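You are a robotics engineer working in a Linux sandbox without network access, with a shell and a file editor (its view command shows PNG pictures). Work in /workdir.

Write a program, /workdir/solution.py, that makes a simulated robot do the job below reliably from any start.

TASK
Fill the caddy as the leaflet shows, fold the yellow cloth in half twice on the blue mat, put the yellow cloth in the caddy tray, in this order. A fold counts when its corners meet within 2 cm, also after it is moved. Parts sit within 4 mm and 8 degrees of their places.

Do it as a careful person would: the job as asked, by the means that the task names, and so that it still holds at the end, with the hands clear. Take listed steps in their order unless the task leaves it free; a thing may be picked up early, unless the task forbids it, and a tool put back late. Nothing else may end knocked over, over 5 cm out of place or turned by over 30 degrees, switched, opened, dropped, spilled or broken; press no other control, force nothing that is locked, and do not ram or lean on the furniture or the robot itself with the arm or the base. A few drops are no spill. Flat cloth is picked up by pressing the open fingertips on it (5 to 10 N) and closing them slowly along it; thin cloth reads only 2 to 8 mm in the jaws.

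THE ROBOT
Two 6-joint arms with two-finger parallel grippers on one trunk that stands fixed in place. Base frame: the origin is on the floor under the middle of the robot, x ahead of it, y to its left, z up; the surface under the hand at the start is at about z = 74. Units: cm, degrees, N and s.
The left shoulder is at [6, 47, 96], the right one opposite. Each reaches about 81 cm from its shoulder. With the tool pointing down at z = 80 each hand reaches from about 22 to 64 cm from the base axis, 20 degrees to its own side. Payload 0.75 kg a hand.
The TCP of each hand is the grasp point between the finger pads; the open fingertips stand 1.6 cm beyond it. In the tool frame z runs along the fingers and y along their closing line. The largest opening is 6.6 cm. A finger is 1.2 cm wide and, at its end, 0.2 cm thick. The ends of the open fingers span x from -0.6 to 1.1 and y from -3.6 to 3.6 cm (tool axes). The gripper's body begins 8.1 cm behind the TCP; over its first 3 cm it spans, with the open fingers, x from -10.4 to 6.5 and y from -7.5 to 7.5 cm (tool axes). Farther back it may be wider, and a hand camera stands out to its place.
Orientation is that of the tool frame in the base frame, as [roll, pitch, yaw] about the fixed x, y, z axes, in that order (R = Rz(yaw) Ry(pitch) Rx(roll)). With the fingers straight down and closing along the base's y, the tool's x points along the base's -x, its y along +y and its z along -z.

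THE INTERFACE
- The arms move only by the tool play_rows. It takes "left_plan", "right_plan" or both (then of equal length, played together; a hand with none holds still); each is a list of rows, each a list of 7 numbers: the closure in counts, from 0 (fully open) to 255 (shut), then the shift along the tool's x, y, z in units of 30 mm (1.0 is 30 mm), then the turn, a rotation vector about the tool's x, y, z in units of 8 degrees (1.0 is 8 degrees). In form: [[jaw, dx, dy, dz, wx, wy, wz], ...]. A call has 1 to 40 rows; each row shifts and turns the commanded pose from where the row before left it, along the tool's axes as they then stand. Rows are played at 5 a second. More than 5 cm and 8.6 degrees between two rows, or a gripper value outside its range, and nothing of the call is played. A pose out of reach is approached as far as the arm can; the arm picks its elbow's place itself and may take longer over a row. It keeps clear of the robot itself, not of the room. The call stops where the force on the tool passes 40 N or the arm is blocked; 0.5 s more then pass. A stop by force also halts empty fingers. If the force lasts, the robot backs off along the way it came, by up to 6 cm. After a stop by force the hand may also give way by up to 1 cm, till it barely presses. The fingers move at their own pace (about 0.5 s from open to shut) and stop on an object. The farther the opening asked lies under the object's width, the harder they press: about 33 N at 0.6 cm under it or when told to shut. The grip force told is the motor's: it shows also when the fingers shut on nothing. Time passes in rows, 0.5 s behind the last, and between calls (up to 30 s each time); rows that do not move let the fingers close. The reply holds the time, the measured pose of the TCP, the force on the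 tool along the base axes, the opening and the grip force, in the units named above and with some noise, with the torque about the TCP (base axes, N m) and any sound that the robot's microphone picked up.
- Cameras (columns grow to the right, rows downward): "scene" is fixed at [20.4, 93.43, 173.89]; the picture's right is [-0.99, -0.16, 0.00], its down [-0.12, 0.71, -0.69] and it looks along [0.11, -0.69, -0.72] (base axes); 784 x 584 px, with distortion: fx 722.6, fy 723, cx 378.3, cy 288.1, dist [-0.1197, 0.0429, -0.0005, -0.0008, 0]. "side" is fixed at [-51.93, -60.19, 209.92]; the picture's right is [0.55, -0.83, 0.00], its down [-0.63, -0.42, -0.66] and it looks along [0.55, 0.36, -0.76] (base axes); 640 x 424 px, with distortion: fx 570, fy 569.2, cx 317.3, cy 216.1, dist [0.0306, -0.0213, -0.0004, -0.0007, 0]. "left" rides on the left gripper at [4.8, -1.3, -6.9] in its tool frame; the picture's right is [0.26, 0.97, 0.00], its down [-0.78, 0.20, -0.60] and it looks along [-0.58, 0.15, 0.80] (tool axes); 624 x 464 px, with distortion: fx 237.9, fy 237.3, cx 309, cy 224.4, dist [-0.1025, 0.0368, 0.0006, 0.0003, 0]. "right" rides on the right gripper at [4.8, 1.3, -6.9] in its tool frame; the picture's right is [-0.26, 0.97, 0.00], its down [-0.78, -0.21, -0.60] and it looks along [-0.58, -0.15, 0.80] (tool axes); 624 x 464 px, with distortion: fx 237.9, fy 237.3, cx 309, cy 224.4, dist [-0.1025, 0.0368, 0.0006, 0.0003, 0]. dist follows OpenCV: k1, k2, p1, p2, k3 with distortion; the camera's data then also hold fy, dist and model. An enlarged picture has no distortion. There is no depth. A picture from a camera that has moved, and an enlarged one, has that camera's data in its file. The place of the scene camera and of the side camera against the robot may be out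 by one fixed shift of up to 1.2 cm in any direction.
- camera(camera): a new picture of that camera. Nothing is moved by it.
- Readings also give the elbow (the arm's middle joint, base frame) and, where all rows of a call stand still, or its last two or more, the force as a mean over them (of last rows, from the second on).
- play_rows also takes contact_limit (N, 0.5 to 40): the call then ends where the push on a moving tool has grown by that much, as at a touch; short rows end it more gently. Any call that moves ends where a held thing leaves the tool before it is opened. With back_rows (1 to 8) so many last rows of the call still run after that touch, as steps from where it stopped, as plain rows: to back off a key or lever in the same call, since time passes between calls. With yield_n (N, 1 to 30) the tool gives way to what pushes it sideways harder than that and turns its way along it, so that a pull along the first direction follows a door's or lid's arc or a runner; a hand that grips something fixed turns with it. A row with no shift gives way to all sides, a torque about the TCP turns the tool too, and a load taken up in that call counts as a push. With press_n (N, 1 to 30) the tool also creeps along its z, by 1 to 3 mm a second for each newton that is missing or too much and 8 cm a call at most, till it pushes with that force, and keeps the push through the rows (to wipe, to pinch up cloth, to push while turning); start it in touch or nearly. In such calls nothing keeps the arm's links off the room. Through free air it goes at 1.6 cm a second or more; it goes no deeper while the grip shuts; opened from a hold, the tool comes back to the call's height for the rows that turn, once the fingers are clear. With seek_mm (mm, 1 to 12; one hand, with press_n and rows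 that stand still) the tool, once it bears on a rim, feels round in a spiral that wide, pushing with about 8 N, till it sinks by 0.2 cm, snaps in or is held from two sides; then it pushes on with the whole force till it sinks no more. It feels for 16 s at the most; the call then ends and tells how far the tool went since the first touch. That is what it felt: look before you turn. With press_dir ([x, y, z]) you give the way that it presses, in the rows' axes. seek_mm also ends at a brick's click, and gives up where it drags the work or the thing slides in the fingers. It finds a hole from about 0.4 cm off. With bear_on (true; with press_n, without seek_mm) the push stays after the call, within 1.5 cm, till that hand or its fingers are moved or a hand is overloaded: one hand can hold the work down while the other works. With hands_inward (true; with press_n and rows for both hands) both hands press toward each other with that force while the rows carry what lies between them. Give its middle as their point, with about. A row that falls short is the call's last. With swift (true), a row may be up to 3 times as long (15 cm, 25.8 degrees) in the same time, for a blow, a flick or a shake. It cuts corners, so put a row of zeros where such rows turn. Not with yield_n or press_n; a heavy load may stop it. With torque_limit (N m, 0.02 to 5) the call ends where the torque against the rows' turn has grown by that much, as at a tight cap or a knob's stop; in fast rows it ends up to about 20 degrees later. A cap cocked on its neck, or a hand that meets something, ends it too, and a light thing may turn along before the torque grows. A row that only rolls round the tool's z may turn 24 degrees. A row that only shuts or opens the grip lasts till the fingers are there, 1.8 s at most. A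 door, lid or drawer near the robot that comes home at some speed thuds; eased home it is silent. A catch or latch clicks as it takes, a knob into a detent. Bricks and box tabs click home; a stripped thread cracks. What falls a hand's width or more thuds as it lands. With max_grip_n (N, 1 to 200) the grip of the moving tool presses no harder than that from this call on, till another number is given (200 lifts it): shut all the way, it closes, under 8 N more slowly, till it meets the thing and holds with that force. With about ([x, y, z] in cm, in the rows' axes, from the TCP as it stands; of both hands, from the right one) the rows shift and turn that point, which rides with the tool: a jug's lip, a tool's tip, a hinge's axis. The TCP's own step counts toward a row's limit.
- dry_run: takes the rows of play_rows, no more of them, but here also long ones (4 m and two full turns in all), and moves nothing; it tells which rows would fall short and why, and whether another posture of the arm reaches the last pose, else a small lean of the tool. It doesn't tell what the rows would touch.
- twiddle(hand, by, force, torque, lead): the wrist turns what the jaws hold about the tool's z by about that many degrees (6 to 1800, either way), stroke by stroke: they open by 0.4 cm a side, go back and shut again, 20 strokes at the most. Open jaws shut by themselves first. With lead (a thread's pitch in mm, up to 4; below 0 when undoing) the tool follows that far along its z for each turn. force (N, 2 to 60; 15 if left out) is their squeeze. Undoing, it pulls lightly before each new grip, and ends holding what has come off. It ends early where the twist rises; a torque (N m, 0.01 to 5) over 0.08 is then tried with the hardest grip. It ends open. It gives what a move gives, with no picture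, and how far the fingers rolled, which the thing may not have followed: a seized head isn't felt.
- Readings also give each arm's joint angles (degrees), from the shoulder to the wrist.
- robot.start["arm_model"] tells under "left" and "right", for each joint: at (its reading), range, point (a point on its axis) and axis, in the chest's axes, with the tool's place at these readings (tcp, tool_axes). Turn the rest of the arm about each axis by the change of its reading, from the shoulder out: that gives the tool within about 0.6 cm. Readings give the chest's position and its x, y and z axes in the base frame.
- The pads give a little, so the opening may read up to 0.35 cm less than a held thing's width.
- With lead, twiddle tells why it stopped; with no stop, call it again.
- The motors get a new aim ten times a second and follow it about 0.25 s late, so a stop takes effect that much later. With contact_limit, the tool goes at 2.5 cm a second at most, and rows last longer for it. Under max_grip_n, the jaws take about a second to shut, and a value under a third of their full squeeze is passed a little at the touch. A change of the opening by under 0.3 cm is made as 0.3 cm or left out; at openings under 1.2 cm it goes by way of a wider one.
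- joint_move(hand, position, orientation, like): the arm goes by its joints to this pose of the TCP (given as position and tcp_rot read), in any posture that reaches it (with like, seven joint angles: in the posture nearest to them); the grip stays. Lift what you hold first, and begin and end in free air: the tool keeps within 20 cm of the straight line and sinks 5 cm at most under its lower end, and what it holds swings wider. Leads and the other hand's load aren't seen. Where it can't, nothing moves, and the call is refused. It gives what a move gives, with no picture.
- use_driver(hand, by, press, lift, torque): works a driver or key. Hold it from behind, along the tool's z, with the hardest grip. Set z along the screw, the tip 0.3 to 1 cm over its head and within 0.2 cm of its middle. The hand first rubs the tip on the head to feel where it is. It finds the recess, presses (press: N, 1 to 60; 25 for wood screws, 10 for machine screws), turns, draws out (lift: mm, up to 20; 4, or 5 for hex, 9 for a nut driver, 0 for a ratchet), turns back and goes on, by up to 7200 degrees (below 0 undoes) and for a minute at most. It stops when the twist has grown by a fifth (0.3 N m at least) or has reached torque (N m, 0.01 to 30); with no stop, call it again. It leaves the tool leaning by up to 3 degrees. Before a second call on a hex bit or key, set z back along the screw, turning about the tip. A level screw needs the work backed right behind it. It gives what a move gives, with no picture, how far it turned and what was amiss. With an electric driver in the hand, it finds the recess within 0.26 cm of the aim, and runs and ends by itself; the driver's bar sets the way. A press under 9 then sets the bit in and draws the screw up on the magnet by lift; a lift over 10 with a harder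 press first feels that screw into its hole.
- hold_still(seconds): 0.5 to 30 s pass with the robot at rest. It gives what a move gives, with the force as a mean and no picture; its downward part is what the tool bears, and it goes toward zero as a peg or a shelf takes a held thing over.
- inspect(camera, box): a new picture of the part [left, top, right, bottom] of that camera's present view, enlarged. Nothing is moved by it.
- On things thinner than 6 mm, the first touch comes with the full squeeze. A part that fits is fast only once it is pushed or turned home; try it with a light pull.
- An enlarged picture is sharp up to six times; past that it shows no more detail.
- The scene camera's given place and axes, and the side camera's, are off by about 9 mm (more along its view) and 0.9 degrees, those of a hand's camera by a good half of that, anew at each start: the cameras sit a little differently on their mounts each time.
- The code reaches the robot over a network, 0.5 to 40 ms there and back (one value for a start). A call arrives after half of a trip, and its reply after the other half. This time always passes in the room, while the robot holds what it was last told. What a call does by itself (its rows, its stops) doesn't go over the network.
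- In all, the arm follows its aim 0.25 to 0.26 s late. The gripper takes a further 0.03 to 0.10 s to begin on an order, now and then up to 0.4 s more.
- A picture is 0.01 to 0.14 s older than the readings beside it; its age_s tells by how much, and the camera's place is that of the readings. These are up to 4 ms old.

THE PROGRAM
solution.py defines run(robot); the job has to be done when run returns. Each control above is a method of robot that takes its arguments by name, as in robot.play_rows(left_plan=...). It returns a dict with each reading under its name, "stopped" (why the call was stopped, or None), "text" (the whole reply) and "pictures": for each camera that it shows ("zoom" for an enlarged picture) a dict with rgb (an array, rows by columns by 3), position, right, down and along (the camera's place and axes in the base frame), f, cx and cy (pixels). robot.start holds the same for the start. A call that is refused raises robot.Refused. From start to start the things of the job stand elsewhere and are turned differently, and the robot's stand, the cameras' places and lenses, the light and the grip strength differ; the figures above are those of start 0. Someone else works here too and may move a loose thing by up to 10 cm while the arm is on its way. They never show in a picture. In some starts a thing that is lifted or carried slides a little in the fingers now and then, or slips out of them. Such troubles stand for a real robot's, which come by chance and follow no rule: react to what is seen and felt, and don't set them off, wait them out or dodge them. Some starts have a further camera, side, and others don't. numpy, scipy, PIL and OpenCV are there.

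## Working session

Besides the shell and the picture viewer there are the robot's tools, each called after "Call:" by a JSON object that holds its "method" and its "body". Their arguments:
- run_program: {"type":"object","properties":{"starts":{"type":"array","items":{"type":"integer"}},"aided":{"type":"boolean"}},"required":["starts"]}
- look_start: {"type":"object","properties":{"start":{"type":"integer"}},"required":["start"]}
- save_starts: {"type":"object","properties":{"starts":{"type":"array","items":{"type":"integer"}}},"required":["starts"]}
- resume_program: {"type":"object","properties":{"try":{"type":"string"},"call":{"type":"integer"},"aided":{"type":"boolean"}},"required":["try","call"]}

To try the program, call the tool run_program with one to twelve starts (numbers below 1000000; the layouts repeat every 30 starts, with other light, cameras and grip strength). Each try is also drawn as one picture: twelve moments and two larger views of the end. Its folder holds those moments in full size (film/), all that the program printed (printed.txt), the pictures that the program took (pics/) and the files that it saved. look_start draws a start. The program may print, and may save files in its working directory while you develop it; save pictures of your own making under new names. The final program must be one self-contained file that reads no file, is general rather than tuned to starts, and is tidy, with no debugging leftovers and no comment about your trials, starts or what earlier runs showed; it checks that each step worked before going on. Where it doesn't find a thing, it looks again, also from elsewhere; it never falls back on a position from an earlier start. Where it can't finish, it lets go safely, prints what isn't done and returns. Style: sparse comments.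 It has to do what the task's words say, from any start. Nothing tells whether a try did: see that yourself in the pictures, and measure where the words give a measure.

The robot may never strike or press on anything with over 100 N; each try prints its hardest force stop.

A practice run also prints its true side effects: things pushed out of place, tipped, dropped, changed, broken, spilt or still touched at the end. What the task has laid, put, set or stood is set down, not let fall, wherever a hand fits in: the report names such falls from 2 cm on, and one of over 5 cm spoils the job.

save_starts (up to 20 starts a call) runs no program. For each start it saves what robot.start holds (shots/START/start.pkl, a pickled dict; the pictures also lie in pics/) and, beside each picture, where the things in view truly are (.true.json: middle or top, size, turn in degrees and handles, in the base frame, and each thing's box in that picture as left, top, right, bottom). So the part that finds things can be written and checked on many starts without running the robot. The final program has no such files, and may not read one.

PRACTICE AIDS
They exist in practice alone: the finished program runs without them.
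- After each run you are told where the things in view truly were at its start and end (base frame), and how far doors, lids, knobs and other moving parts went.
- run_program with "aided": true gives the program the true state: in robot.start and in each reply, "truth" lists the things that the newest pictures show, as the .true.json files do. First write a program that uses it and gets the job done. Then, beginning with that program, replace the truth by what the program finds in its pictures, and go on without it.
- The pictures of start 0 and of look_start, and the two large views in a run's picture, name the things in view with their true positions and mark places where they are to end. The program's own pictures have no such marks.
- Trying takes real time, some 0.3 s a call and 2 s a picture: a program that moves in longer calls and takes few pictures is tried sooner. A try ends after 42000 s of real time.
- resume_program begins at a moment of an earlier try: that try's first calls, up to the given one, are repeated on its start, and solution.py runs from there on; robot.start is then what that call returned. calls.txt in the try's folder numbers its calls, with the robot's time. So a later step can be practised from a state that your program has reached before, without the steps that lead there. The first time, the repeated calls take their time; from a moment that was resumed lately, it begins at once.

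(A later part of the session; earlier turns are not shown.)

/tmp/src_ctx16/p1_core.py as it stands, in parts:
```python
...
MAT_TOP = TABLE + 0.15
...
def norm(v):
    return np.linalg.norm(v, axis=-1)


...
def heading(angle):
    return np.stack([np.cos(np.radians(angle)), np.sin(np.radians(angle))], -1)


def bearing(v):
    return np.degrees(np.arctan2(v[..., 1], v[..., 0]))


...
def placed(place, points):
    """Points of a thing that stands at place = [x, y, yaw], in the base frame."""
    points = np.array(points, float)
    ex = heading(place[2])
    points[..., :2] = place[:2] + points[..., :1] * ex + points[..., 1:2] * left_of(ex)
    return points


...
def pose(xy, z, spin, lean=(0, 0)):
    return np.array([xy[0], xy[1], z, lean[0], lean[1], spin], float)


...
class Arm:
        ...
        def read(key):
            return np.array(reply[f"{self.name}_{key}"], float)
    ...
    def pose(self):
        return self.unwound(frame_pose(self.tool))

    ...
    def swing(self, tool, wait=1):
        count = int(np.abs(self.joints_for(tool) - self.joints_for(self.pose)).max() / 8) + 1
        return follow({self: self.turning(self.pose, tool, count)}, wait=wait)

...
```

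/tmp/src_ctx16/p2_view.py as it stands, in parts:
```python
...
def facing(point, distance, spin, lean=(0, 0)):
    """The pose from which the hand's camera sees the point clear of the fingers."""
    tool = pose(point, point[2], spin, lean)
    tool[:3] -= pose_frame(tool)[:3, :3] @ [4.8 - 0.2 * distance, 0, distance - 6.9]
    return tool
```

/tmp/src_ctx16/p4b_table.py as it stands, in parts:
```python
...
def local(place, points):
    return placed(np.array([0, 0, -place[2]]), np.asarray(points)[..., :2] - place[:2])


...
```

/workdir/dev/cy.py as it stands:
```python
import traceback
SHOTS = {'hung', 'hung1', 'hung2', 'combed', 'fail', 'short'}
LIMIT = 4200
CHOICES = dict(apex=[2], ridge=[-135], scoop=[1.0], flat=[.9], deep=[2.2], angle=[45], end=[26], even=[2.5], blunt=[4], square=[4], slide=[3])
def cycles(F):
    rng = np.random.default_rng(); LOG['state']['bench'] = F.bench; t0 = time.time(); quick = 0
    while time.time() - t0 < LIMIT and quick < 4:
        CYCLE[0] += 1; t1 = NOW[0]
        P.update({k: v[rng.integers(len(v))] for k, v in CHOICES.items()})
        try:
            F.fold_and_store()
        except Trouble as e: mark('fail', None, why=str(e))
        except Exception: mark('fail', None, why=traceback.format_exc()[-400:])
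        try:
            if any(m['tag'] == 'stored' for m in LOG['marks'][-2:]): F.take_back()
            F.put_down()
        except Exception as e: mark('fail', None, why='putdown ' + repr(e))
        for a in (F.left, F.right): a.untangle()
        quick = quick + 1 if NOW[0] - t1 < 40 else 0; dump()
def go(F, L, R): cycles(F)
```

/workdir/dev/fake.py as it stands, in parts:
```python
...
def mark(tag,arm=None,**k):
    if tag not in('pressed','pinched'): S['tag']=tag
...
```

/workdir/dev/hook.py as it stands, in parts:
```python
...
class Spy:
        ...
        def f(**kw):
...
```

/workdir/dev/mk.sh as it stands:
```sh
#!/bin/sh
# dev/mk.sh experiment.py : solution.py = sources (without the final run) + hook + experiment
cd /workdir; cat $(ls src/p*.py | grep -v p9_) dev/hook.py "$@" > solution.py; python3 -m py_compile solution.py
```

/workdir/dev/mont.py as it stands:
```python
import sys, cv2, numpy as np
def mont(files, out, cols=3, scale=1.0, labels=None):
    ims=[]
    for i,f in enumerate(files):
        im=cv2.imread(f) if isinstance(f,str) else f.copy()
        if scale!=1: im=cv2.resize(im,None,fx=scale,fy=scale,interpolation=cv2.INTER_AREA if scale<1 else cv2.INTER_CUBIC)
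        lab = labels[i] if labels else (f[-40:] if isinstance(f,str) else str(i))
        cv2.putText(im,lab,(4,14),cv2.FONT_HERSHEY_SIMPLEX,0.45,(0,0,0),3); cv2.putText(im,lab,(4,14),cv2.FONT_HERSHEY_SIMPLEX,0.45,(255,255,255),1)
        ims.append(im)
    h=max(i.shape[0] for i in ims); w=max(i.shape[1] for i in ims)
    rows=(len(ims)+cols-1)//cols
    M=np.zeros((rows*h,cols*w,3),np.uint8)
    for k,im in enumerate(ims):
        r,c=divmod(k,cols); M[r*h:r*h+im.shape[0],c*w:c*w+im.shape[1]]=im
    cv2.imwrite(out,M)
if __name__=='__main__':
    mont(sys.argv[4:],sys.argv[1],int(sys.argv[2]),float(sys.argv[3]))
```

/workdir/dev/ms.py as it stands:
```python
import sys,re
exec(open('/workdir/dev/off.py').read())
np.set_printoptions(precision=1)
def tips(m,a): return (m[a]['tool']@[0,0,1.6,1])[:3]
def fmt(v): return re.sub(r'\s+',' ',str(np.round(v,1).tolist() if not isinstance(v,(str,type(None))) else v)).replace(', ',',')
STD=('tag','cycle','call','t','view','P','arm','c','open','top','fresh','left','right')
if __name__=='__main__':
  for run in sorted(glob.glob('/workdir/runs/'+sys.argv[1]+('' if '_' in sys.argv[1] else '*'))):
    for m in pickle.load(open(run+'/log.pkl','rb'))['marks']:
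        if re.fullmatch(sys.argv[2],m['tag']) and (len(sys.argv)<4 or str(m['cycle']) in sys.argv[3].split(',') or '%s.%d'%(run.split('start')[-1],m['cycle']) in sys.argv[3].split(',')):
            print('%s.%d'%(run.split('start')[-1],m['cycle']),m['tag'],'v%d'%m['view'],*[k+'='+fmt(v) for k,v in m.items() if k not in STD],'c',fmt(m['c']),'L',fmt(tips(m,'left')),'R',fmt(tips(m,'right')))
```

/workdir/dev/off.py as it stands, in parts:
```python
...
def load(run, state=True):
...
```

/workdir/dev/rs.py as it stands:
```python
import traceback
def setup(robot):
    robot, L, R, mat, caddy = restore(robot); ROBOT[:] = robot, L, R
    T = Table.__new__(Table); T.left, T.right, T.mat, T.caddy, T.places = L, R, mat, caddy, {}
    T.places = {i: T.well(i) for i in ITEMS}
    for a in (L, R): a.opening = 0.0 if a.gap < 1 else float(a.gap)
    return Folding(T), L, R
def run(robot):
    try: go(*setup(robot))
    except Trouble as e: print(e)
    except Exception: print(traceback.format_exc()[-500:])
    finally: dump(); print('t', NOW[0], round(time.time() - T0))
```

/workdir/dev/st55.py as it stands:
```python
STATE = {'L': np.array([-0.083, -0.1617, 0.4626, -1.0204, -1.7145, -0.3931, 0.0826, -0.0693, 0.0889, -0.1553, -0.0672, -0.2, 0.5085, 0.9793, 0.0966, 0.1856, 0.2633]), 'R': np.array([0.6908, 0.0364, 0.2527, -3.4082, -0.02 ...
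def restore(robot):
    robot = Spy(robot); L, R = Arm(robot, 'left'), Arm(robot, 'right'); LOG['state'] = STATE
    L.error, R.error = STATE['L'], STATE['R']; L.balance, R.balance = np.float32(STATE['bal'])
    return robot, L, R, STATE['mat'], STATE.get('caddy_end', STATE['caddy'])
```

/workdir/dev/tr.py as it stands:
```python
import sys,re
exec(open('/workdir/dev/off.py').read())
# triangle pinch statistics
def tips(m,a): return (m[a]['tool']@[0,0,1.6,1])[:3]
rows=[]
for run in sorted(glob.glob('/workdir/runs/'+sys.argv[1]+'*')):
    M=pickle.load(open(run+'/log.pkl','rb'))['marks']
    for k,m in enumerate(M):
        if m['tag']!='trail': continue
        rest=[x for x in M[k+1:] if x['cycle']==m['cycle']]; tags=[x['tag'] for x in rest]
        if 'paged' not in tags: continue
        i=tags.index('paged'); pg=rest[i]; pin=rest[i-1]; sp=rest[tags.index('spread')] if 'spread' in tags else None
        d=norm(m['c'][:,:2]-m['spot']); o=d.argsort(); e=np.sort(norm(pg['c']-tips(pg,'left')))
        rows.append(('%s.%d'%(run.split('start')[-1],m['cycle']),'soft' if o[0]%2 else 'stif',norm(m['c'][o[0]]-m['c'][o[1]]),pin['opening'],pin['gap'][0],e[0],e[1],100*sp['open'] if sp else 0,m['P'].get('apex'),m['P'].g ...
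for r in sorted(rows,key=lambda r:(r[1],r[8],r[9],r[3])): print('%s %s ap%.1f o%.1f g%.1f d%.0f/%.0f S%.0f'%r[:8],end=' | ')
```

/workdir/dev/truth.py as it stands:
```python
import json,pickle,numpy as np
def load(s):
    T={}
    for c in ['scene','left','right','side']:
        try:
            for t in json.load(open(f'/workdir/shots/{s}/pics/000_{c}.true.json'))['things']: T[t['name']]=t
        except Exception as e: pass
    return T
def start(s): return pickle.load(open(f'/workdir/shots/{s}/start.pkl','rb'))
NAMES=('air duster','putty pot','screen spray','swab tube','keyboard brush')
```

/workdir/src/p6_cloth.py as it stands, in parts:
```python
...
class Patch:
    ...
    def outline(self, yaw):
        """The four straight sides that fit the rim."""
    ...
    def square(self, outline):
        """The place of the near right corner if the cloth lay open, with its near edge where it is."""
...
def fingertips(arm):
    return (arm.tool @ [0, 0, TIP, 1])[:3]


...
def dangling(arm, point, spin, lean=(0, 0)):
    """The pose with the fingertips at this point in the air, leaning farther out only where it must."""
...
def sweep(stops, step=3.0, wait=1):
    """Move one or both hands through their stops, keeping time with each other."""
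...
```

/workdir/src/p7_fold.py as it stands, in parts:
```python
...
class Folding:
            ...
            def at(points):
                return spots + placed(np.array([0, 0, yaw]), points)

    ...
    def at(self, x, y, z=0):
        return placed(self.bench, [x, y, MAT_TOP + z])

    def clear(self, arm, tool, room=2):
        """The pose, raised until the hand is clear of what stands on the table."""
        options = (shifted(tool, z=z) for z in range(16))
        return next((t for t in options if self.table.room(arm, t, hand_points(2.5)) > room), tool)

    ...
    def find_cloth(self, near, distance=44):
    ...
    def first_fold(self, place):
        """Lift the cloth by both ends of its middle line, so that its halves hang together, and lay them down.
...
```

View /workdir/view/a.png

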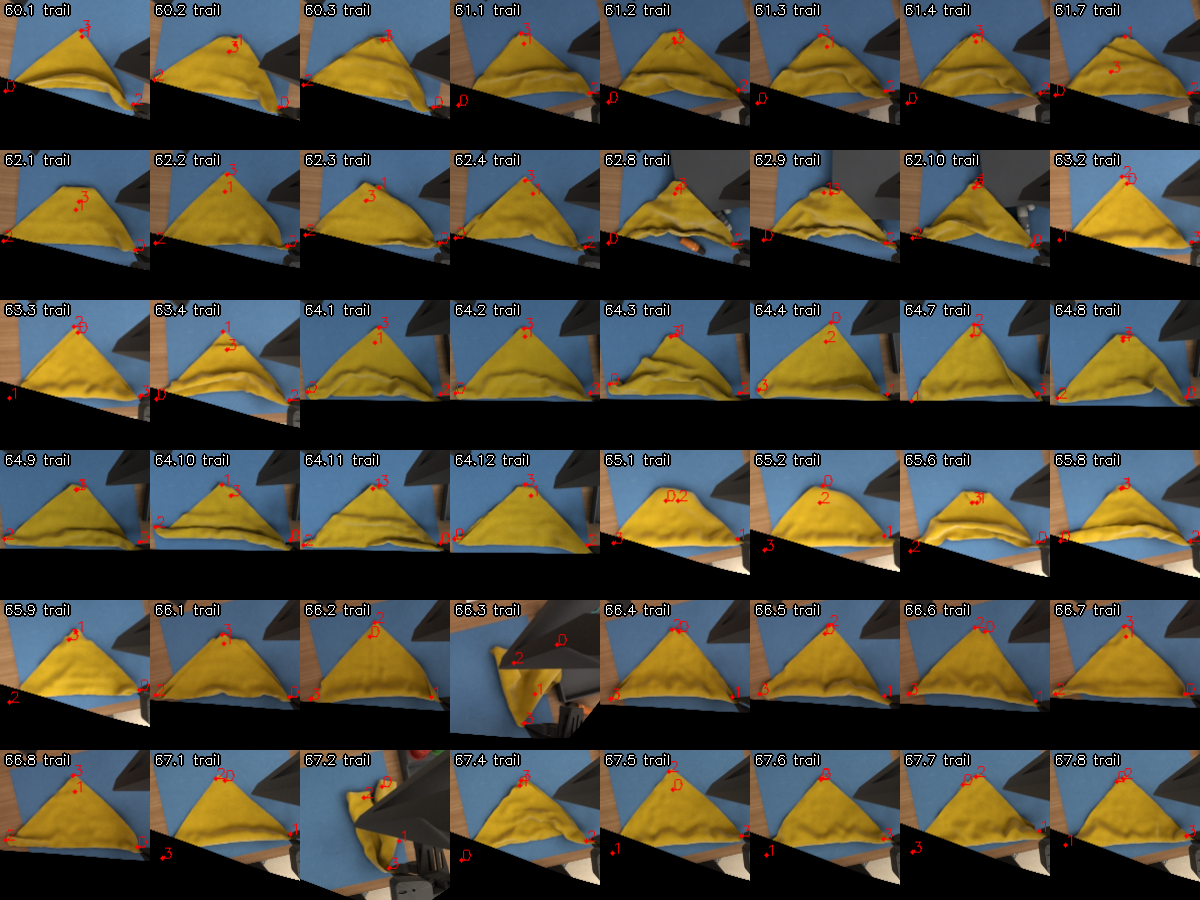

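```bash
cd /workdir && cat > dev/fa.py <<'EOF'
import sys,re,collections
exec(open('/workdir/dev/off.py').read())
# failure causes with the mark before them
D=collections.defaultdict(list)
for run in sorted(glob.glob('/workdir/runs/'+sys.argv[1]+'*')):
    M=pickle.load(open(run+'/log.pkl','rb'))['marks']
    for k,m in enumerate(M):
        if m['tag']=='fail':
            pre=[x['tag'] for x in M[:k] if x['cycle']==m['cycle'] and x['tag'] not in('short','pressed')]
            D[(m['why'][-60:].strip(),pre[-1] if pre else '-')].append('%s.%d'%(run.split('start')[-1],m['cycle']))
for k,v in sorted(D.items()): print(k,' '.join(v))
EOF
python3 dev/fa.py 090; python3 dev/ms.py 090 short | sed 's/ c \[.* L / L /' | cut -c1-230
```

```text
('a hand does not get hold of the cloth', 'pinched') 62.9 70.1
('a move was stopped', '-') 62.6
('a move was stopped', 'paged') 68.3 68.5 68.11
('a move was stopped', 'pinched') 62.5
('a move was stopped', 'trail') 62.8
('no corner trails behind', 'trail') 62.1 66.3 67.2 68.2 68.12 69.3
("putdown Trouble('a move was stopped')", 'fail') 62.5
('the cloth does not hang open', 'caught') 64.5
('the cloth does not lie flat', 'hung') 60.3 60.4 60.5 60.6 60.7 61.5 61.7 61.8 62.10 63.4 63.5 63.6 63.7 65.2 65.3 65.4 65.9 66.6 68.13 69.4 69.5 69.6 69.7 70.4 70.5 70.6 70.7 70.8 71.7
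('the cloth does not lie flat', 'spread') 60.2 61.3 62.2 63.2 64.1 64.10 65.1 66.5 66.7 67.8 68.1 68.8 68.9 70.3 71.1 71.4
('the cloth does not lie folded in the tray', 'stored') 67.7
("the cloth's corner is not where it was", 'hung2') 66.1
('the first fold is not even', 'strip') 61.1 61.2 61.6 66.8 69.1 69.2 71.3
('the hands do not reach the cloth', 'turned') 61.4
("the hanging cloth's lowest corner was not seen", 'caught') 62.7 63.1 64.6 65.7 67.3 68.7
("the hanging cloth's lowest corner was not seen", 'pinched') 68.6
('the left hand does not hold the cloth', 'paged') 64.8 64.11 65.8 66.4 71.5
('the left hand does not hold the cloth', 'pinched') 64.4 64.7 65.5 65.6
('the right hand does not hold the cloth', 'passed') 62.4
('the right hand does not reach the cloth', 'spread') 64.2 64.3 64.9 64.12 68.4 68.10 70.2
('the right hand does not reach the cloth', 'square') 66.2
('the second fold is not even', 'square') 60.1 62.3 67.4 67.5 67.6 71.6
62.5 short v215 why=stopped in row 7 (right hand): the arm was blocked (hand on something outside); the commanded pose is now the measured one off=[[3.0,-7.5,-12.3,-7.8,-21.7,44.9],[-2.2,-7.6,-7.9,0.9,8.8,-17.2]] L [36.1,25.3,97.2
62.5 short v217 why=stopped in row 19 (right hand): the force on the tool passed its limit at 40 N (the readings are from after the stop); the commanded pose is now the measured one off=[[23.4,-2.6,12.5,23.9,22.2,-1.4],[24.0,-1.7,
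62.6 short v223 why=stopped in row 7 (left hand): the force on the tool passed its limit at 40 N (the readings are from after the stop); the commanded pose is now the measured one off=[[0.3,-0.4,6.6,3.6,-4.3,0.7]] L [55.3,11.8,92.
62.8 short v272 why=stopped in row 5 (left hand): the force on the tool passed its limit at 44 N (the readings are from after the stop); the commanded pose is now the measured one off=[[0.5,-0.2,2.1,1.0,-0.6,0.3]] L [44.7,24.5,77.
68.3 short v176 why=stopped in row 3 (right hand): the force on the tool passed its limit at 44 N (the readings are from after the stop); the commanded pose is now the measured one off=[[8.1,27.2,-3.8,15.2,33.2,-5.0],[10.3,27.7,-0
68.5 short v209 why=stopped in row 3 (right hand): the force on the tool passed its limit at 45 N (the readings are from after the stop); the commanded pose is now the measured one off=[[8.4,28.8,-4.1,16.2,33.1,-6.0],[10.6,28.7,-0
68.11 short v371 why=stopped in row 3 (right hand): the force on the tool passed its limit at 44 N (the readings are from after the stop); the commanded pose is now the measured one off=[[8.2,27.3,-3.9,16.0,33.9,-5.2],[10.5,27.6,-
```

```bash
cd /workdir && cat dev/fake.py; python3 dev/ms.py 090 'fail' 64.8,64.11,65.8,66.4,71.5,64.4,64.7,65.5,65.6,68.3,62.4 | sed 's/why=.* c \[.* L / L /'; grep -h "STOP" runs/090_start6[458]/log.txt | cut -c1-110 | head -30
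```

```text
# kinematic dry run of the folding on all layouts
exec(open('/workdir/dev/rc.py').read().split("if __name__")[0])
V=len(sys.argv)==2
S=dict(poly=None,tag='',log={},F=None,place=[])
def put(a,t): a.joints=a.joints_for(t); a.reading=a.chain(a.joints)
def worst(k,v):
    d=S['log'].setdefault(S['tag'],{}); d[k]=min(d.get(k,99),v)
def follow(paths,wait=0,**o):
    F=S['F']
    for i in range(len(next(iter(paths.values())))):
        for a,p in paths.items():
            t=p[i]; j=a.joints_for(t); n=a.name[0].upper()
            worst(n+'far',60.7-a.stretch(t)); worst(n+'near',a.stretch(t)-20); worst(n+'lim',min(173-abs(j[3]),173-abs(j[5]),124-j[4])); worst(n+'up',69-j[1]); V and j[1]>70 and print(S['tag'],n,t.round(),j[1].round()); worst(n+'jump',60-np.abs(j-a.joints).max())
            worst(n+'room',F.table.room(a,t,hand_points(a.opening))+.3); put(a,t)
        if norm(F.left.pose[:3]-F.right.pose[:3])<35 and (i%2==0): worst('hands',KDTree(hand_cloud(F.left,F.left.pose)).query(hand_cloud(F.right,F.right.pose)[120:])[0].min()-1)
def play(a,rows,**o): a.gap=.25 if a.opening==0 else a.opening; return {'stopped':None}
Arm.play=play
def press(plans,force):
    for a in plans: play(a,[])
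class FV:
    def project(s,p): return (p[...,:2]+[0,60])*5
    def mask(s,n):
        m=cv2.fillPoly(np.zeros((700,500),np.uint8),[np.int32(s.project(S['poly']))],1)>0
        return m if n=='yellow' else ~m
def look(a): return FV()
def mark(tag,arm=None,**k):
    if tag not in('pressed','pinched'): S['tag']=tag
def rect(p,x,y): S['poly']=placed(p,[(0,0),(x,0),(x,y),(0,y)])
cp=Folding.choose_place
def choose_place(s,size,*a):
    p=cp(s,size,*a); rect(p+S['err'],*size); S['place'].append('%d,%d,%d/%.0f'%(*p,outside(s.table.mat,MAT_SIZE,placed(p,[(0,0),(size[0],0),size,(0,size[1])])).max())); return p
Folding.choose_place=choose_place
P.update(even=9,blunt=99,square=99,slide=3,angle=45,end=26)
if __name__=='__main__':
  for n in map(int,sys.argv[1:]) if len(sys.argv)>1 else range(30):
    S.update(log={},place=[],tag='flip',err=np.zeros(3)); F,L,R=layout(n); S['F']=F; why=''
    try:
        p=F.find_cloth(F.at(11,14)[:2]); S['log']={}; F.turn_over(p.outline(F.yaw)); p=F.find_cloth(F.at(11,14)[:2]); S['tag']='f1'
        F.store(F.second_fold(F.first_fold(p.near_half(p.outline(F.yaw))[0])))
    except Trouble as e: why='!%s %s'%(S['tag'],e) if S['tag']!='stored' else ''
    print(n,*S['place'],*['%s:%s%.0f'%(t,k,v) for t,d in S['log'].items() for k,v in d.items() if v<0],why,flush=True)
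62.4 fail v205  L [50.7,7.3,84.4] R [51.0,0.1,81.2]
64.4 fail v197  L [44.5,32.8,80.9] R [29.2,19.0,78.1]
64.7 fail v301  L [33.3,44.0,96.2] R [29.8,19.0,96.1]
64.8 fail v335  L [35.7,40.4,101.7] R [34.5,20.2,101.3]
64.11 fail v444  L [31.1,35.3,91.1] R [29.6,18.6,88.2]
65.5 fail v312  L [40.9,27.5,101.3] R [41.9,4.0,101.3]
65.6 fail v391  L [40.5,28.4,100.6] R [41.5,4.2,100.2]
65.8 fail v444  L [41.7,24.0,105.2] R [42.8,3.6,105.5]
66.4 fail v225  L [35.0,35.8,98.4] R [33.6,16.8,97.7]
68.3 fail v177  L [36.7,37.9,105.1] R [35.0,17.7,102.0]
71.5 fail v258  L [44.8,29.5,98.7] R [41.1,10.9,98.9]
[610 988 1725] STOP play_rows stopped in row 2 (left hand): the held thing left the tool; the commanded pose i
[932 1537 2878] STOP play_rows stopped in row 4 (left hand): the held thing left the tool; the commanded pose 
[1033 1716 3301] STOP play_rows stopped in row 6 (left hand): the held thing left the tool; the commanded pose
[1352 2221 4340] STOP play_rows stopped in row 6 (left hand): the held thing left the tool; the commanded pose
[1357 2231 4373] STOP play_rows stopped in row 4 (left hand): the held thing left the tool; the commanded pose
[1054 1786 2964] STOP play_rows stopped in row 6 (left hand): the held thing left the tool; the commanded pose
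[1322 2264 3861] STOP play_rows stopped in row 7 (left hand): the held thing left the tool; the commanded pose
[1478 2510 4367] STOP play_rows stopped in row 8 (left hand): the held thing left the tool; the commanded pose
[262 385 387] STOP play_rows stopped in row 2 (right hand): the force on the tool passed its limit at 44 N (th
[589 910 1528] STOP play_rows stopped in row 3 (right hand): the force on the tool passed its limit at 44 N (t
[681 1057 1801] STOP play_rows stopped in row 3 (right hand): the force on the tool passed its limit at 45 N (
[705 1097 1865] STOP play_rows stopped in row 6 (left hand): the held thing left the tool; the commanded pose 
[1065 1685 3211] STOP play_rows stopped in row 13 (left hand): the held thing left the tool; the commanded pos
[1156 1834 3501] STOP play_rows stopped in row 3 (right hand): the force on the tool passed its limit at 44 N 
[1346 2140 4147] STOP play_rows stopped in row 7 (left hand): the held thing left the tool; the commanded pose
```

```bash
cd /workdir && python3 dev/ms.py 090 'strip|passed' | sed 's/ tip=.*//; s/ c \[.*//'; cat dev/s1.py; python3 dev/s1.py 090; python3 dev/tt.py 090 strip 6 20
```

```text
60.1 strip v142 sizes=[15.3,14.5,14.9] blunt=[1.0,0.4,0.8]
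61.1 passed v118 gap=[2.3,2.1] shift=4 tilt=45.0
61.1 strip v123 sizes=[11.7,16.0,15.2] blunt=[1.4,2.7,0.0]
61.2 passed v170 gap=[2.9,2.1] shift=0 tilt=40.0
61.2 strip v175 sizes=[12.1,15.0,15.1] blunt=[0.4,0.6,0.7]
61.6 passed v333 gap=[2.3,2.1] shift=0 tilt=40.0
61.6 strip v338 sizes=[11.6,15.8,14.8] blunt=[0.5,2.4,0.6]
62.3 strip v154 sizes=[14.7,14.8,14.4] blunt=[0.2,0.1,1.0]
62.4 passed v204 gap=[1.8,2.2] shift=5 tilt=45.0
63.3 strip v175 sizes=[15.0,14.5,14.7] blunt=[0.3,0.1,1.5]
66.1 strip v106 sizes=[14.3,14.0,14.8] blunt=[0.5,1.4,0.1]
66.2 strip v169 sizes=[13.3,14.6,14.5] blunt=[1.2,1.2,0.2]
66.8 passed v417 gap=[2.1,2.1] shift=0 tilt=40.0
66.8 strip v422 sizes=[11.3,14.4,13.7] blunt=[3.3,0.8,0.1]
67.1 strip v110 sizes=[14.8,14.5,14.7] blunt=[0.7,0.0,0.0]
67.4 strip v208 sizes=[15.3,13.9,14.7] blunt=[0.1,0.6,0.0]
67.5 strip v258 sizes=[15.9,14.4,14.5] blunt=[1.5,0.3,0.1]
67.6 strip v309 sizes=[15.1,14.5,14.6] blunt=[1.2,0.4,0.0]
67.7 strip v369 sizes=[15.0,14.6,14.7] blunt=[2.4,0.5,0.1]
69.1 passed v122 gap=[2.3,2.0] shift=1 tilt=50.0
69.1 strip v127 sizes=[11.4,15.1,14.4] blunt=[1.0,0.4,0.9]
69.2 passed v169 gap=[2.6,2.0] shift=1 tilt=50.0
69.2 strip v174 sizes=[10.3,14.9,14.0] blunt=[0.8,0.8,1.5]
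71.2 strip v135 sizes=[14.3,14.3,14.3] blunt=[1.6,0.5,2.8]
71.3 passed v191 gap=[3.4,2.7] shift=0 tilt=45.0
71.3 strip v196 sizes=[12.2,15.5,14.7] blunt=[0.0,0.1,3.5]
71.6 strip v309 sizes=[14.8,14.1,14.9] blunt=[0.3,0.2,3.5]
exec(open('/workdir/dev/off.py').read())
np.set_printoptions(precision=1,suppress=True)
for run in sorted(glob.glob('/workdir/runs/'+sys.argv[1]+'*')):
    M=pickle.load(open(run+'/log.pkl','rb'))['marks']
    for m in M:
        if 'place' in m: f=m; ps=''
        if m['tag']=='pressed': p=m
        if m['tag']=='passed': ps='pass'
        if m['tag']=='strip':
            l=local(f['place'],f['c']); ids=[norm(l-q).argmin() for q in ((0,0),(29.5,0),(0,29.5),(29.5,29.5))]
            s=local(np.r_[m['tip'],bearing(m['far']-m['tip'])-90],m['c'])[ids]
            tips=[local(f['place'],(p[a]['tool']@[0,0,1.6,1])[:2]) for a in('right','left')]
            print('%s.%d'%(run[-2:],m['cycle']),'near',l[ids[0]],l[ids[2]],'farx',l[ids[1::2],0],'| R',tips[0] if not ps else ps,'L',tips[1],'| top',s[0],s[2],'bot-top',s[1]-s[0],s[3]-s[2],ids[0])
60.1 near [-0.3 -0.2] [ 0.2 28.9] farx [21.9 25.8] | R [15.4  3. ] L [15.3 26.5] | top [ 0.4 -0. ] [ 0.6 29. ] bot-top [3.1 2.9] [0.3 0.6] 2
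61.1 near [ 0.  -0.3] [ 0.  28.7] farx [19.3 23.9] | R pass L [16.7 21.2] | top [-0.4  1.1] [-0.3 30.2] bot-top [1.5 2.6] [3.9 1.8] 2
61.2 near [-0.5  0. ] [-0.2 29.2] farx [20.9 23.6] | R pass L [16.  25.4] | top [-0.4  0.8] [-0.2 29.7] bot-top [1.6 1.5] [2.1 0.7] 2
61.6 near [ 0.1 -0.2] [ 0.4 29.1] farx [21.9 26.1] | R pass L [16.1 25.3] | top [-0.1  0.1] [-0.5 29.3] bot-top [2.7 3.3] [4.1 2. ] 2
62.3 near [-1.6  0. ] [-0.8 28.7] farx [22.7 13.8] | R [15.3  3.3] L [15.5 26.5] | top [-1.2 -0.6] [-0.8 28.6] bot-top [4.9 4.2] [16.  -2.5] 0
63.3 near [0.1 0.3] [-0.  29.6] farx [24.8 25.5] | R [15.3  2.9] L [15.3 26.5] | top [-0.2  0.2] [-0.1 29.7] bot-top [ 1.2 -0.1] [ 2.2 -1.7] 3
66.1 near [-0.  0.] [-0.4 29.4] farx [21.6 17.9] | R [15.2  3. ] L [15.2 26.5] | top [ 0.1 -0.1] [-1.3 29.2] bot-top [1. 1.] [2.2 1.2] 0
66.2 near [-0.   0.9] [ 0.2 29.4] farx [22.6 19.4] | R [15.3  3. ] L [15.2 26.4] | top [-0.2  0.2] [ 0.  28.4] bot-top [0.8 1. ] [0.5 0.4] 0
66.8 near [ 0. -0.] [-0.2 29.5] farx [22.5 17. ] | R pass L [16.1 24.9] | top [-0.  -2.3] [-0.4 27.1] bot-top [1.5 1.4] [1.6 0.8] 0
67.1 near [-0.3  0.6] [-1.1 30. ] farx [28.5 28.2] | R [15.4  3.2] L [15.2 26.3] | top [-0.7  0.3] [-1.5 29.6] bot-top [ 1.8 -0.5] [ 0.8 -0.7] 1
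67.4 near [-0.5  0.6] [-0.8 29.7] farx [27. 28.] | R [15.4  3. ] L [15.1 26.2] | top [-1.1 -0. ] [-1.6 29.3] bot-top [4.1 1.9] [1.1 0.4] 2
67.5 near [-0.4  1. ] [-1.3 29.9] farx [28.3 28. ] | R [15.2  2.9] L [15.1 26.3] | top [-0.8  0.3] [-1.8 29.1] bot-top [ 2.5 -1.6] [ 0.6 -1.3] 3
67.6 near [-0.8  0.5] [-1.2 29.8] farx [23.4 24.4] | R [15.3  3. ] L [15.3 26.4] | top [-1.1  0.3] [-1.5 29.7] bot-top [ 2.4 -1.2] [ 0.4 -1.3] 3
67.7 near [-0.7  0.6] [-1.2 29.7] farx [27.8 27.2] | R [15.2  2.9] L [15.1 26.4] | top [-1.2  0.3] [-1.4 29.3] bot-top [ 3.8 -1.4] [ 0.7 -1.8] 1
69.1 near [-0.2 -0.3] [-0.4 29.1] farx [19.1 21.7] | R pass L [16.  25.1] | top [-0.6 -0.9] [-0.6 28.7] bot-top [1.1 0. ] [ 5.3 -2.1] 1
69.2 near [-0.2 -0.3] [-0.5 29.2] farx [21.4 21.1] | R pass L [16.5 23.8] | top [-0.1 -1.5] [-0.8 28. ] bot-top [1.7 2.9] [ 4.4 -1.5] 1
71.2 near [ 0.5 -0.7] [ 0.5 28.7] farx [28.6 28.9] | R [15.1  3. ] L [15.3 26.4] | top [ 1.8 -1.8] [ 0.3 27.5] bot-top [-1.5  1.1] [ 2.2 -0.8] 1
71.3 near [-0.  -0.1] [ 0.3 28.7] farx [19.2 19.3] | R pass L [15.5 25.9] | top [ 0.2 -0.5] [ 0.4 28.8] bot-top [10.2  0.9] [16.3 -1.8] 2
71.6 near [ 0.4 -0.8] [ 0.3 28.4] farx [28.2 29.7] | R [15.2  3. ] L [15.2 26.5] | top [ 0.5 -0.4] [ 0.2 28.7] bot-top [0.2 0.7] [1.2 0.7] 0
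19
```

View /workdir/view/a.png

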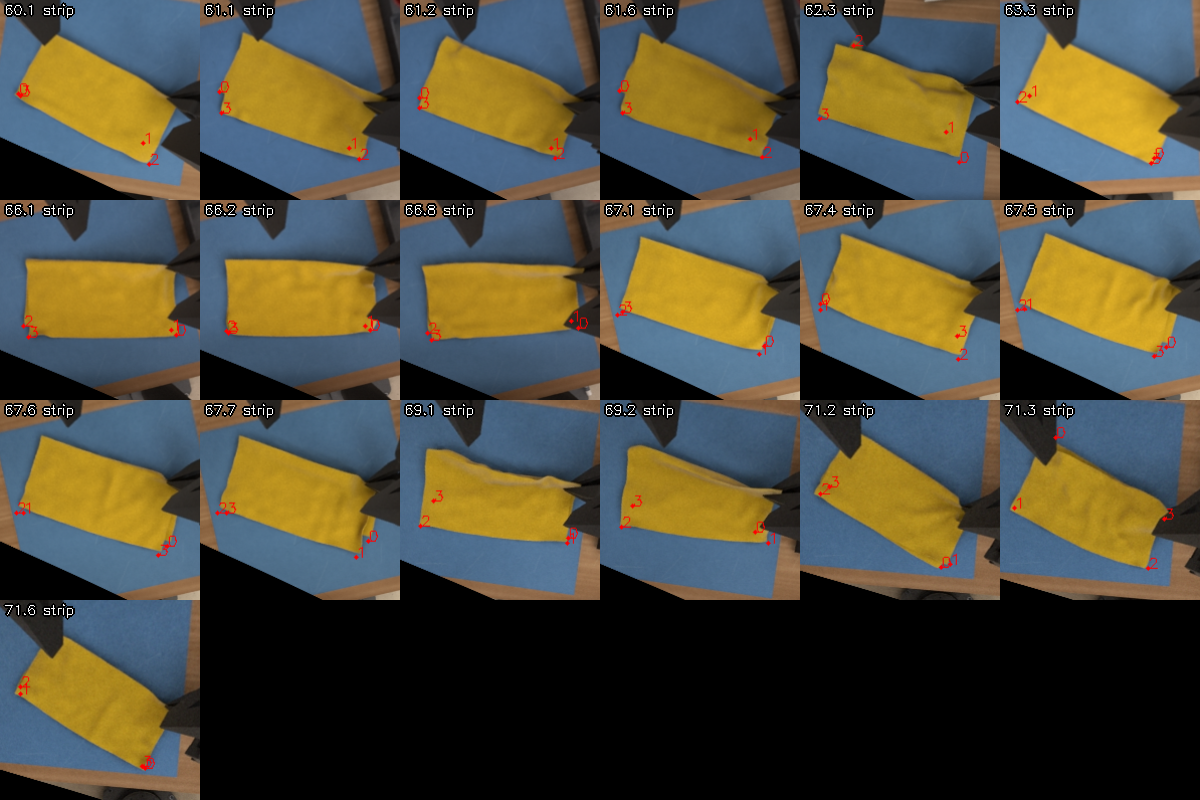

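```bash
cd /workdir && cat > dev/s2.py <<'EOF'
exec(open('/workdir/dev/off.py').read())
# right corners (top, bottom) in the strip's axes through the beak
for run in sorted(glob.glob('/workdir/runs/'+sys.argv[1]+'*')):
    M=pickle.load(open(run+'/log.pkl','rb'))['marks']
    for m in M:
        if 'place' in m: f=m
        if m['tag']=='strip':
            l=local(f['place'],f['c']); ids=[norm(l-q).argmin() for q in ((0,0),(29.5,0))]; S=np.r_[m['tip'],bearing(m['far']-m['tip'])-90]
            print('\n%s.%d'%(run.split('start')[-1],m['cycle']),'top%d'%ids[0],end=' ')
        if m['tag'] in('strip','before','shut'):
            c=np.c_[local(S,m['c']),m['c'][:,2]-74.3][ids]
            print(m['tag'][:2],'(%.1f %.1f %.1f|%.1f %.1f %.1f)'%tuple(c.ravel()),'g%.1f'%m['gap'] if 'gap' in m else '',end=' ')
        if m['tag']=='square': print('SQ%.1f'%norm(m['c'][:,None]-m['c']).max(),end='')
EOF
python3 dev/s2.py 090; python3 dev/s2.py 086; python3 dev/tg.py 090 before 5 all full
```

```text
60.1 top2 st (0.4 -0.0 0.0|3.5 2.9 0.0)  be (0.8 -0.6 2.0|3.4 2.6 0.0)  sh (1.5 -0.4 3.3|3.5 2.4 0.0) g1.8 SQ20.2
61.1 top2 st (-0.4 1.1 1.3|1.0 3.7 1.2)  
61.2 top2 st (-0.4 0.8 2.5|1.2 2.3 1.6)  
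61.6 top2 st (-0.1 0.1 0.5|2.6 3.4 1.1)  
62.3 top0 st (-1.2 -0.6 0.1|3.7 3.5 0.0)  be (-0.6 -1.0 0.6|3.7 3.9 0.0)  sh (0.4 0.1 3.1|3.7 3.9 0.0) g2.0 SQ22.0
63.3 top3 st (-0.2 0.2 0.7|1.0 0.1 0.0)  be (0.7 -0.3 1.3|1.5 -0.6 0.3)  sh (1.7 -0.2 3.3|2.5 -0.0 2.5) g2.1 SQ6.3
66.1 top0 st (0.1 -0.1 0.9|1.1 0.9 0.0)  be (-0.3 -2.7 0.2|0.3 -1.6 0.0)  sh (0.1 1.1 1.9|0.9 -0.8 0.0) g1.9 
66.2 top0 st (-0.2 0.2 0.0|0.7 1.1 0.4)  be (0.8 -2.3 0.0|1.3 -2.3 0.6)  sh (1.3 -1.9 0.3|2.0 -1.1 0.8) g2.3 SQ10.8
66.8 top0 st (-0.0 -2.3 1.6|1.5 -0.9 0.8)  
67.1 top1 st (-0.7 0.3 0.0|1.1 -0.2 0.0)  be (-0.6 1.3 0.4|1.1 -0.5 0.0)  sh (0.6 2.7 1.8|1.2 -0.6 0.0) g2.4 SQ20.0
67.4 top2 st (-1.1 -0.0 0.0|3.0 1.9 0.0)  be (-0.4 -1.2 0.5|3.1 1.9 0.0)  sh (0.3 -0.2 0.8|3.3 1.4 0.0) g1.8 SQ18.1
67.5 top3 st (-0.8 0.3 1.0|1.7 -1.3 0.1)  be (0.9 -0.4 2.6|2.3 -1.5 0.1)  sh (1.3 0.0 3.5|2.3 -1.7 0.0) g1.8 SQ20.0
67.6 top3 st (-1.1 0.3 0.5|1.3 -1.0 0.4)  be (-0.3 -0.2 1.0|1.4 -1.2 0.0)  sh (0.3 1.3 2.7|1.5 -1.4 0.2) g2.1 SQ19.4
67.7 top1 st (-1.2 0.3 1.2|2.6 -1.2 0.0)  be (-0.9 -0.1 1.0|3.1 -1.7 0.5)  sh (0.2 1.8 2.6|3.3 -1.8 0.4) g1.8 SQ19.8
69.1 top1 st (-0.6 -0.9 0.7|0.5 -0.8 0.0)  
69.2 top1 st (-0.1 -1.5 0.0|1.7 1.4 0.0)  
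71.2 top1 st (1.8 -1.8 0.6|0.3 -0.7 0.0)  be (1.5 -1.3 1.3|0.8 -1.5 0.7)  sh (2.7 -1.7 3.1|3.6 -0.2 1.3) g2.3 SQ5.9
71.3 top2 st (0.2 -0.5 0.0|10.4 0.4 3.2)  
71.6 top0 st (0.5 -0.4 1.9|0.6 0.3 0.0)  be (1.6 -1.5 1.4|3.0 1.3 0.0)  sh (2.3 -1.1 3.0|2.8 0.7 0.0) g1.5 be (3.2 -3.7 1.1|2.8 -1.0 0.0)  sh (3.9 -3.6 2.3|4.1 -0.2 0.6) g2.3 SQ9.313Traceback (most recent call last):
  File "/workdir/dev/s2.py", line 8, in <module>
    l=local(f['place'],f['c']); ids=[norm(l-q).argmin() for q in ((0,0),(29.5,0))]; S=np.r_[m['tip'],bearing(m['far']-m['tip'])-90]
            ^
NameError: name 'f' is not defined
```

View /workdir/view/a.png

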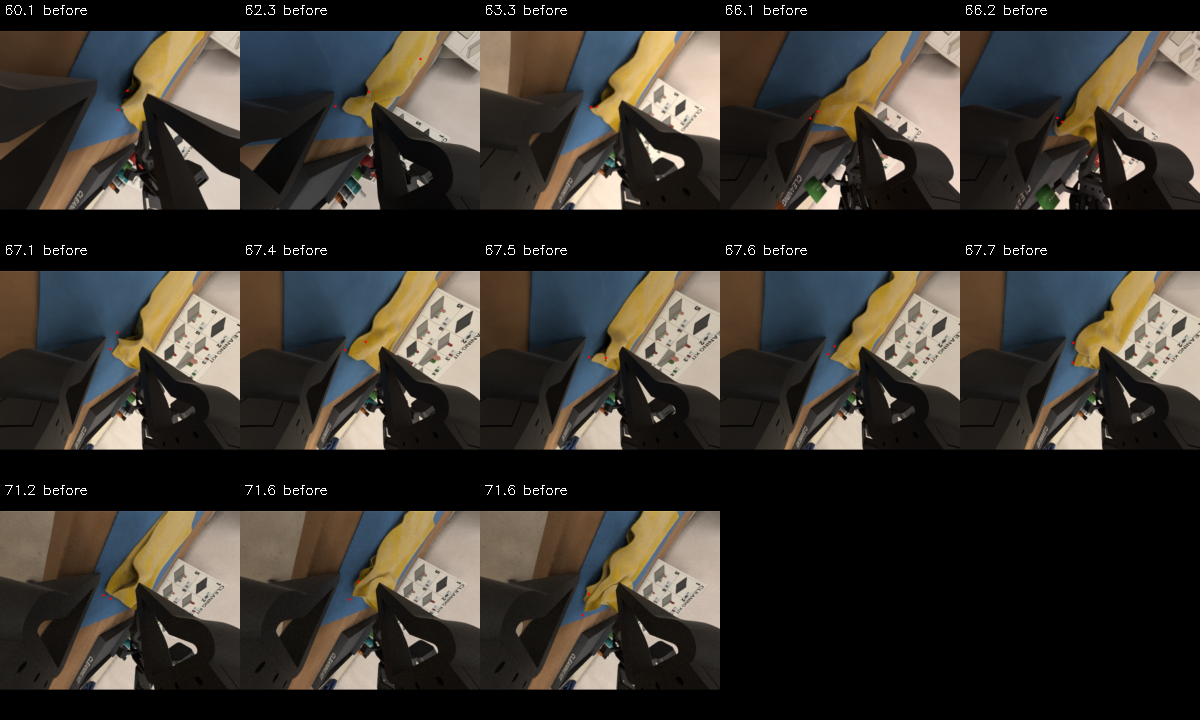

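```bash
cd /workdir
cat > /tmp/x.py <<'EOF'
def go(F, L, R):
    P.update({k: v[0] for k, v in CHOICES.items()})
    patch = F.find_cloth(F.at(12, 14)[:2])
    place = patch.square(patch.outline(F.yaw)); mark('seen', None, place=place, lacks=[0])
    strip = F.first_fold(place)
    g = local(strip, fingertips(R))
    for x, y, z, tilt in ((10, 3, 6, 35), (6, 4, 11, 20), (5, 6, 15, 10), (5, 9, 20, 10), (6, 14, 27, 10), (7, 16, 35, 10)):
        sweep({R: [dangling(R, placed(strip, [x, y, MAT_TOP + z]), strip[2] + 70, tilt * heading(strip[2] + 70))]}, 2)
        c = placed(strip, [3, 4, MAT_TOP + z / 2])
        L.opening = 6.6
        L.swing(F.clear(L, facing(c, 32, -10, 55 * heading(-10))))
        mark('lift', L, z=z, lean=R.pose[3:5])
EOF
dev/mk.sh dev/st55.py dev/rs.py dev/cy.py /tmp/x.py
```

```text
(no output)
```

Call:
{"method": "resume_program", "body": {"try": "068_start55", "call": 326, "aided": true}}

```text
start 55: the program ran to its end; ended at 567 s after 43 calls; force stops 0; side effects: screen cloth is still touched; picture: runs/093_start55/film.png
truly, at the start (base frame, cm): air duster middle [30.6, -3.7, 79.9], turned -101.0 degrees; putty pot middle [28.4, -20.5, 76.8], turned 137.0 degrees; screen spray middle [32.1, -10.4, 79.3], turned 51.0 degrees; swab tube middle [29.6, 2.0, 78.0], turned 95.0 degrees; keyboard brush middle [26.2, -9.1, 77.8], turned -59.0 degrees; yellow cloth middle [55.0, 25.1, 76.1], its own corners [[43.8, 27.1, 75.4], [48.0, 23.1, 74.3], [58.9, 15.5, 74.3], [61.8, 37.7, 74.4]], 30% lying open; blue mat top [50.3, 23.5, 74.2], turned -98.0 degrees; caddy tray top [47.4, -11.4, 74.4], turned -98.0 degrees; caddy middle [50.3, -11.8, 75.5], turned -98.0 degrees
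truly, at the end (base frame, cm): air duster middle [61.0, -6.7, 80.3], turned -157.0 degrees; putty pot middle [60.1, -11.9, 77.2], turned 99.0 degrees; screen spray middle [59.3, -16.6, 79.7], turned 106.0 degrees; swab tube middle [58.4, -20.9, 78.4], turned 101.0 degrees; keyboard brush middle [57.7, -24.6, 78.2], turned -49.0 degrees; yellow cloth middle [42.6, 22.9, 95.4], its own corners [[38.4, 21.2, 80.6], [46.8, 20.4, 96.8], [47.8, 23.2, 96.1], [38.0, 20.9, 80.9]], 12% lying open; blue mat top [50.3, 23.5, 74.2], turned -98.0 degrees; caddy tray top [46.3, -12.6, 74.4], turned -101.0 degrees
truly, parts that move: white spares box right side turns from 90 (shut) to 0 (open) degrees: 0 at the start, 0 to 0 on the way, 0 at the end; white spares box right front ear turns from 90 (shut) to 0 (open) degrees: -0 at the start, -0 to -0 on the way, -0 at the end; white spares box right back ear turns from 90 (shut) to 0 (open) degrees: 0 at the start, 0 to 0 on the way, 0 at the end; white spares box right lid wing turns from 90 (shut) to 0 (open) degrees: 0 at the start, 0 to 0 on the way, 0 at the end
t 567.2 151
```

```bash
cd /workdir && python3 dev/ms.py 093 'strip|lift' | sed 's/ L \[.*\] R/ R/' ; python3 dev/tg.py 093 lift 6
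```

```text
55.0 strip v6 sizes=[14.1,14.6,15.2] blunt=[1.3,0.2,0.2] tip=[33.8,8.2] far=[40.5,37.8] c [[41.3,38.2,74.5],[34.1,9.4,74.5],[33.5,9.2,74.7],[39.9,38.0,74.8]] R [46.3,9.1,76.4]
55.0 lift v7 z=6 lean=[17.8,28.1] c [[41.7,37.8,74.5],[32.9,9.4,74.4],[32.0,9.4,74.6],[40.3,37.7,74.8]] R [44.1,8.7,79.5]
55.0 lift v8 z=11 lean=[14.1,21.3] c [[41.9,36.1,74.5],[32.8,7.9,75.2],[31.9,7.8,74.6],[40.5,36.0,74.8]] R [40.7,10.7,85.7]
55.0 lift v9 z=15 lean=[16.1,27.7] c [[42.0,35.8,74.5],[37.6,8.2,75.8],[35.8,7.7,75.8],[40.6,35.7,74.8]] R [39.8,12.9,88.4]
55.0 lift v10 z=20 lean=[21.8,37.6] c [[41.9,32.1,74.4],[43.0,11.5,83.1],[40.5,10.6,82.7],[40.5,32.3,74.6]] R [40.7,16.2,95.5]
55.0 lift v11 z=27 lean=[30.2,54.7] c [[40.7,28.5,74.3],[47.2,18.2,88.0],[45.3,17.0,87.3],[39.3,28.7,74.3]] R [42.6,20.3,100.4]
55.0 lift v12 z=35 lean=[38.4,67.6] c [[38.4,21.2,80.6],[46.8,20.4,96.8],[47.8,23.1,96.1],[38.0,20.9,80.9]] R [43.7,21.2,109.4]
6
```

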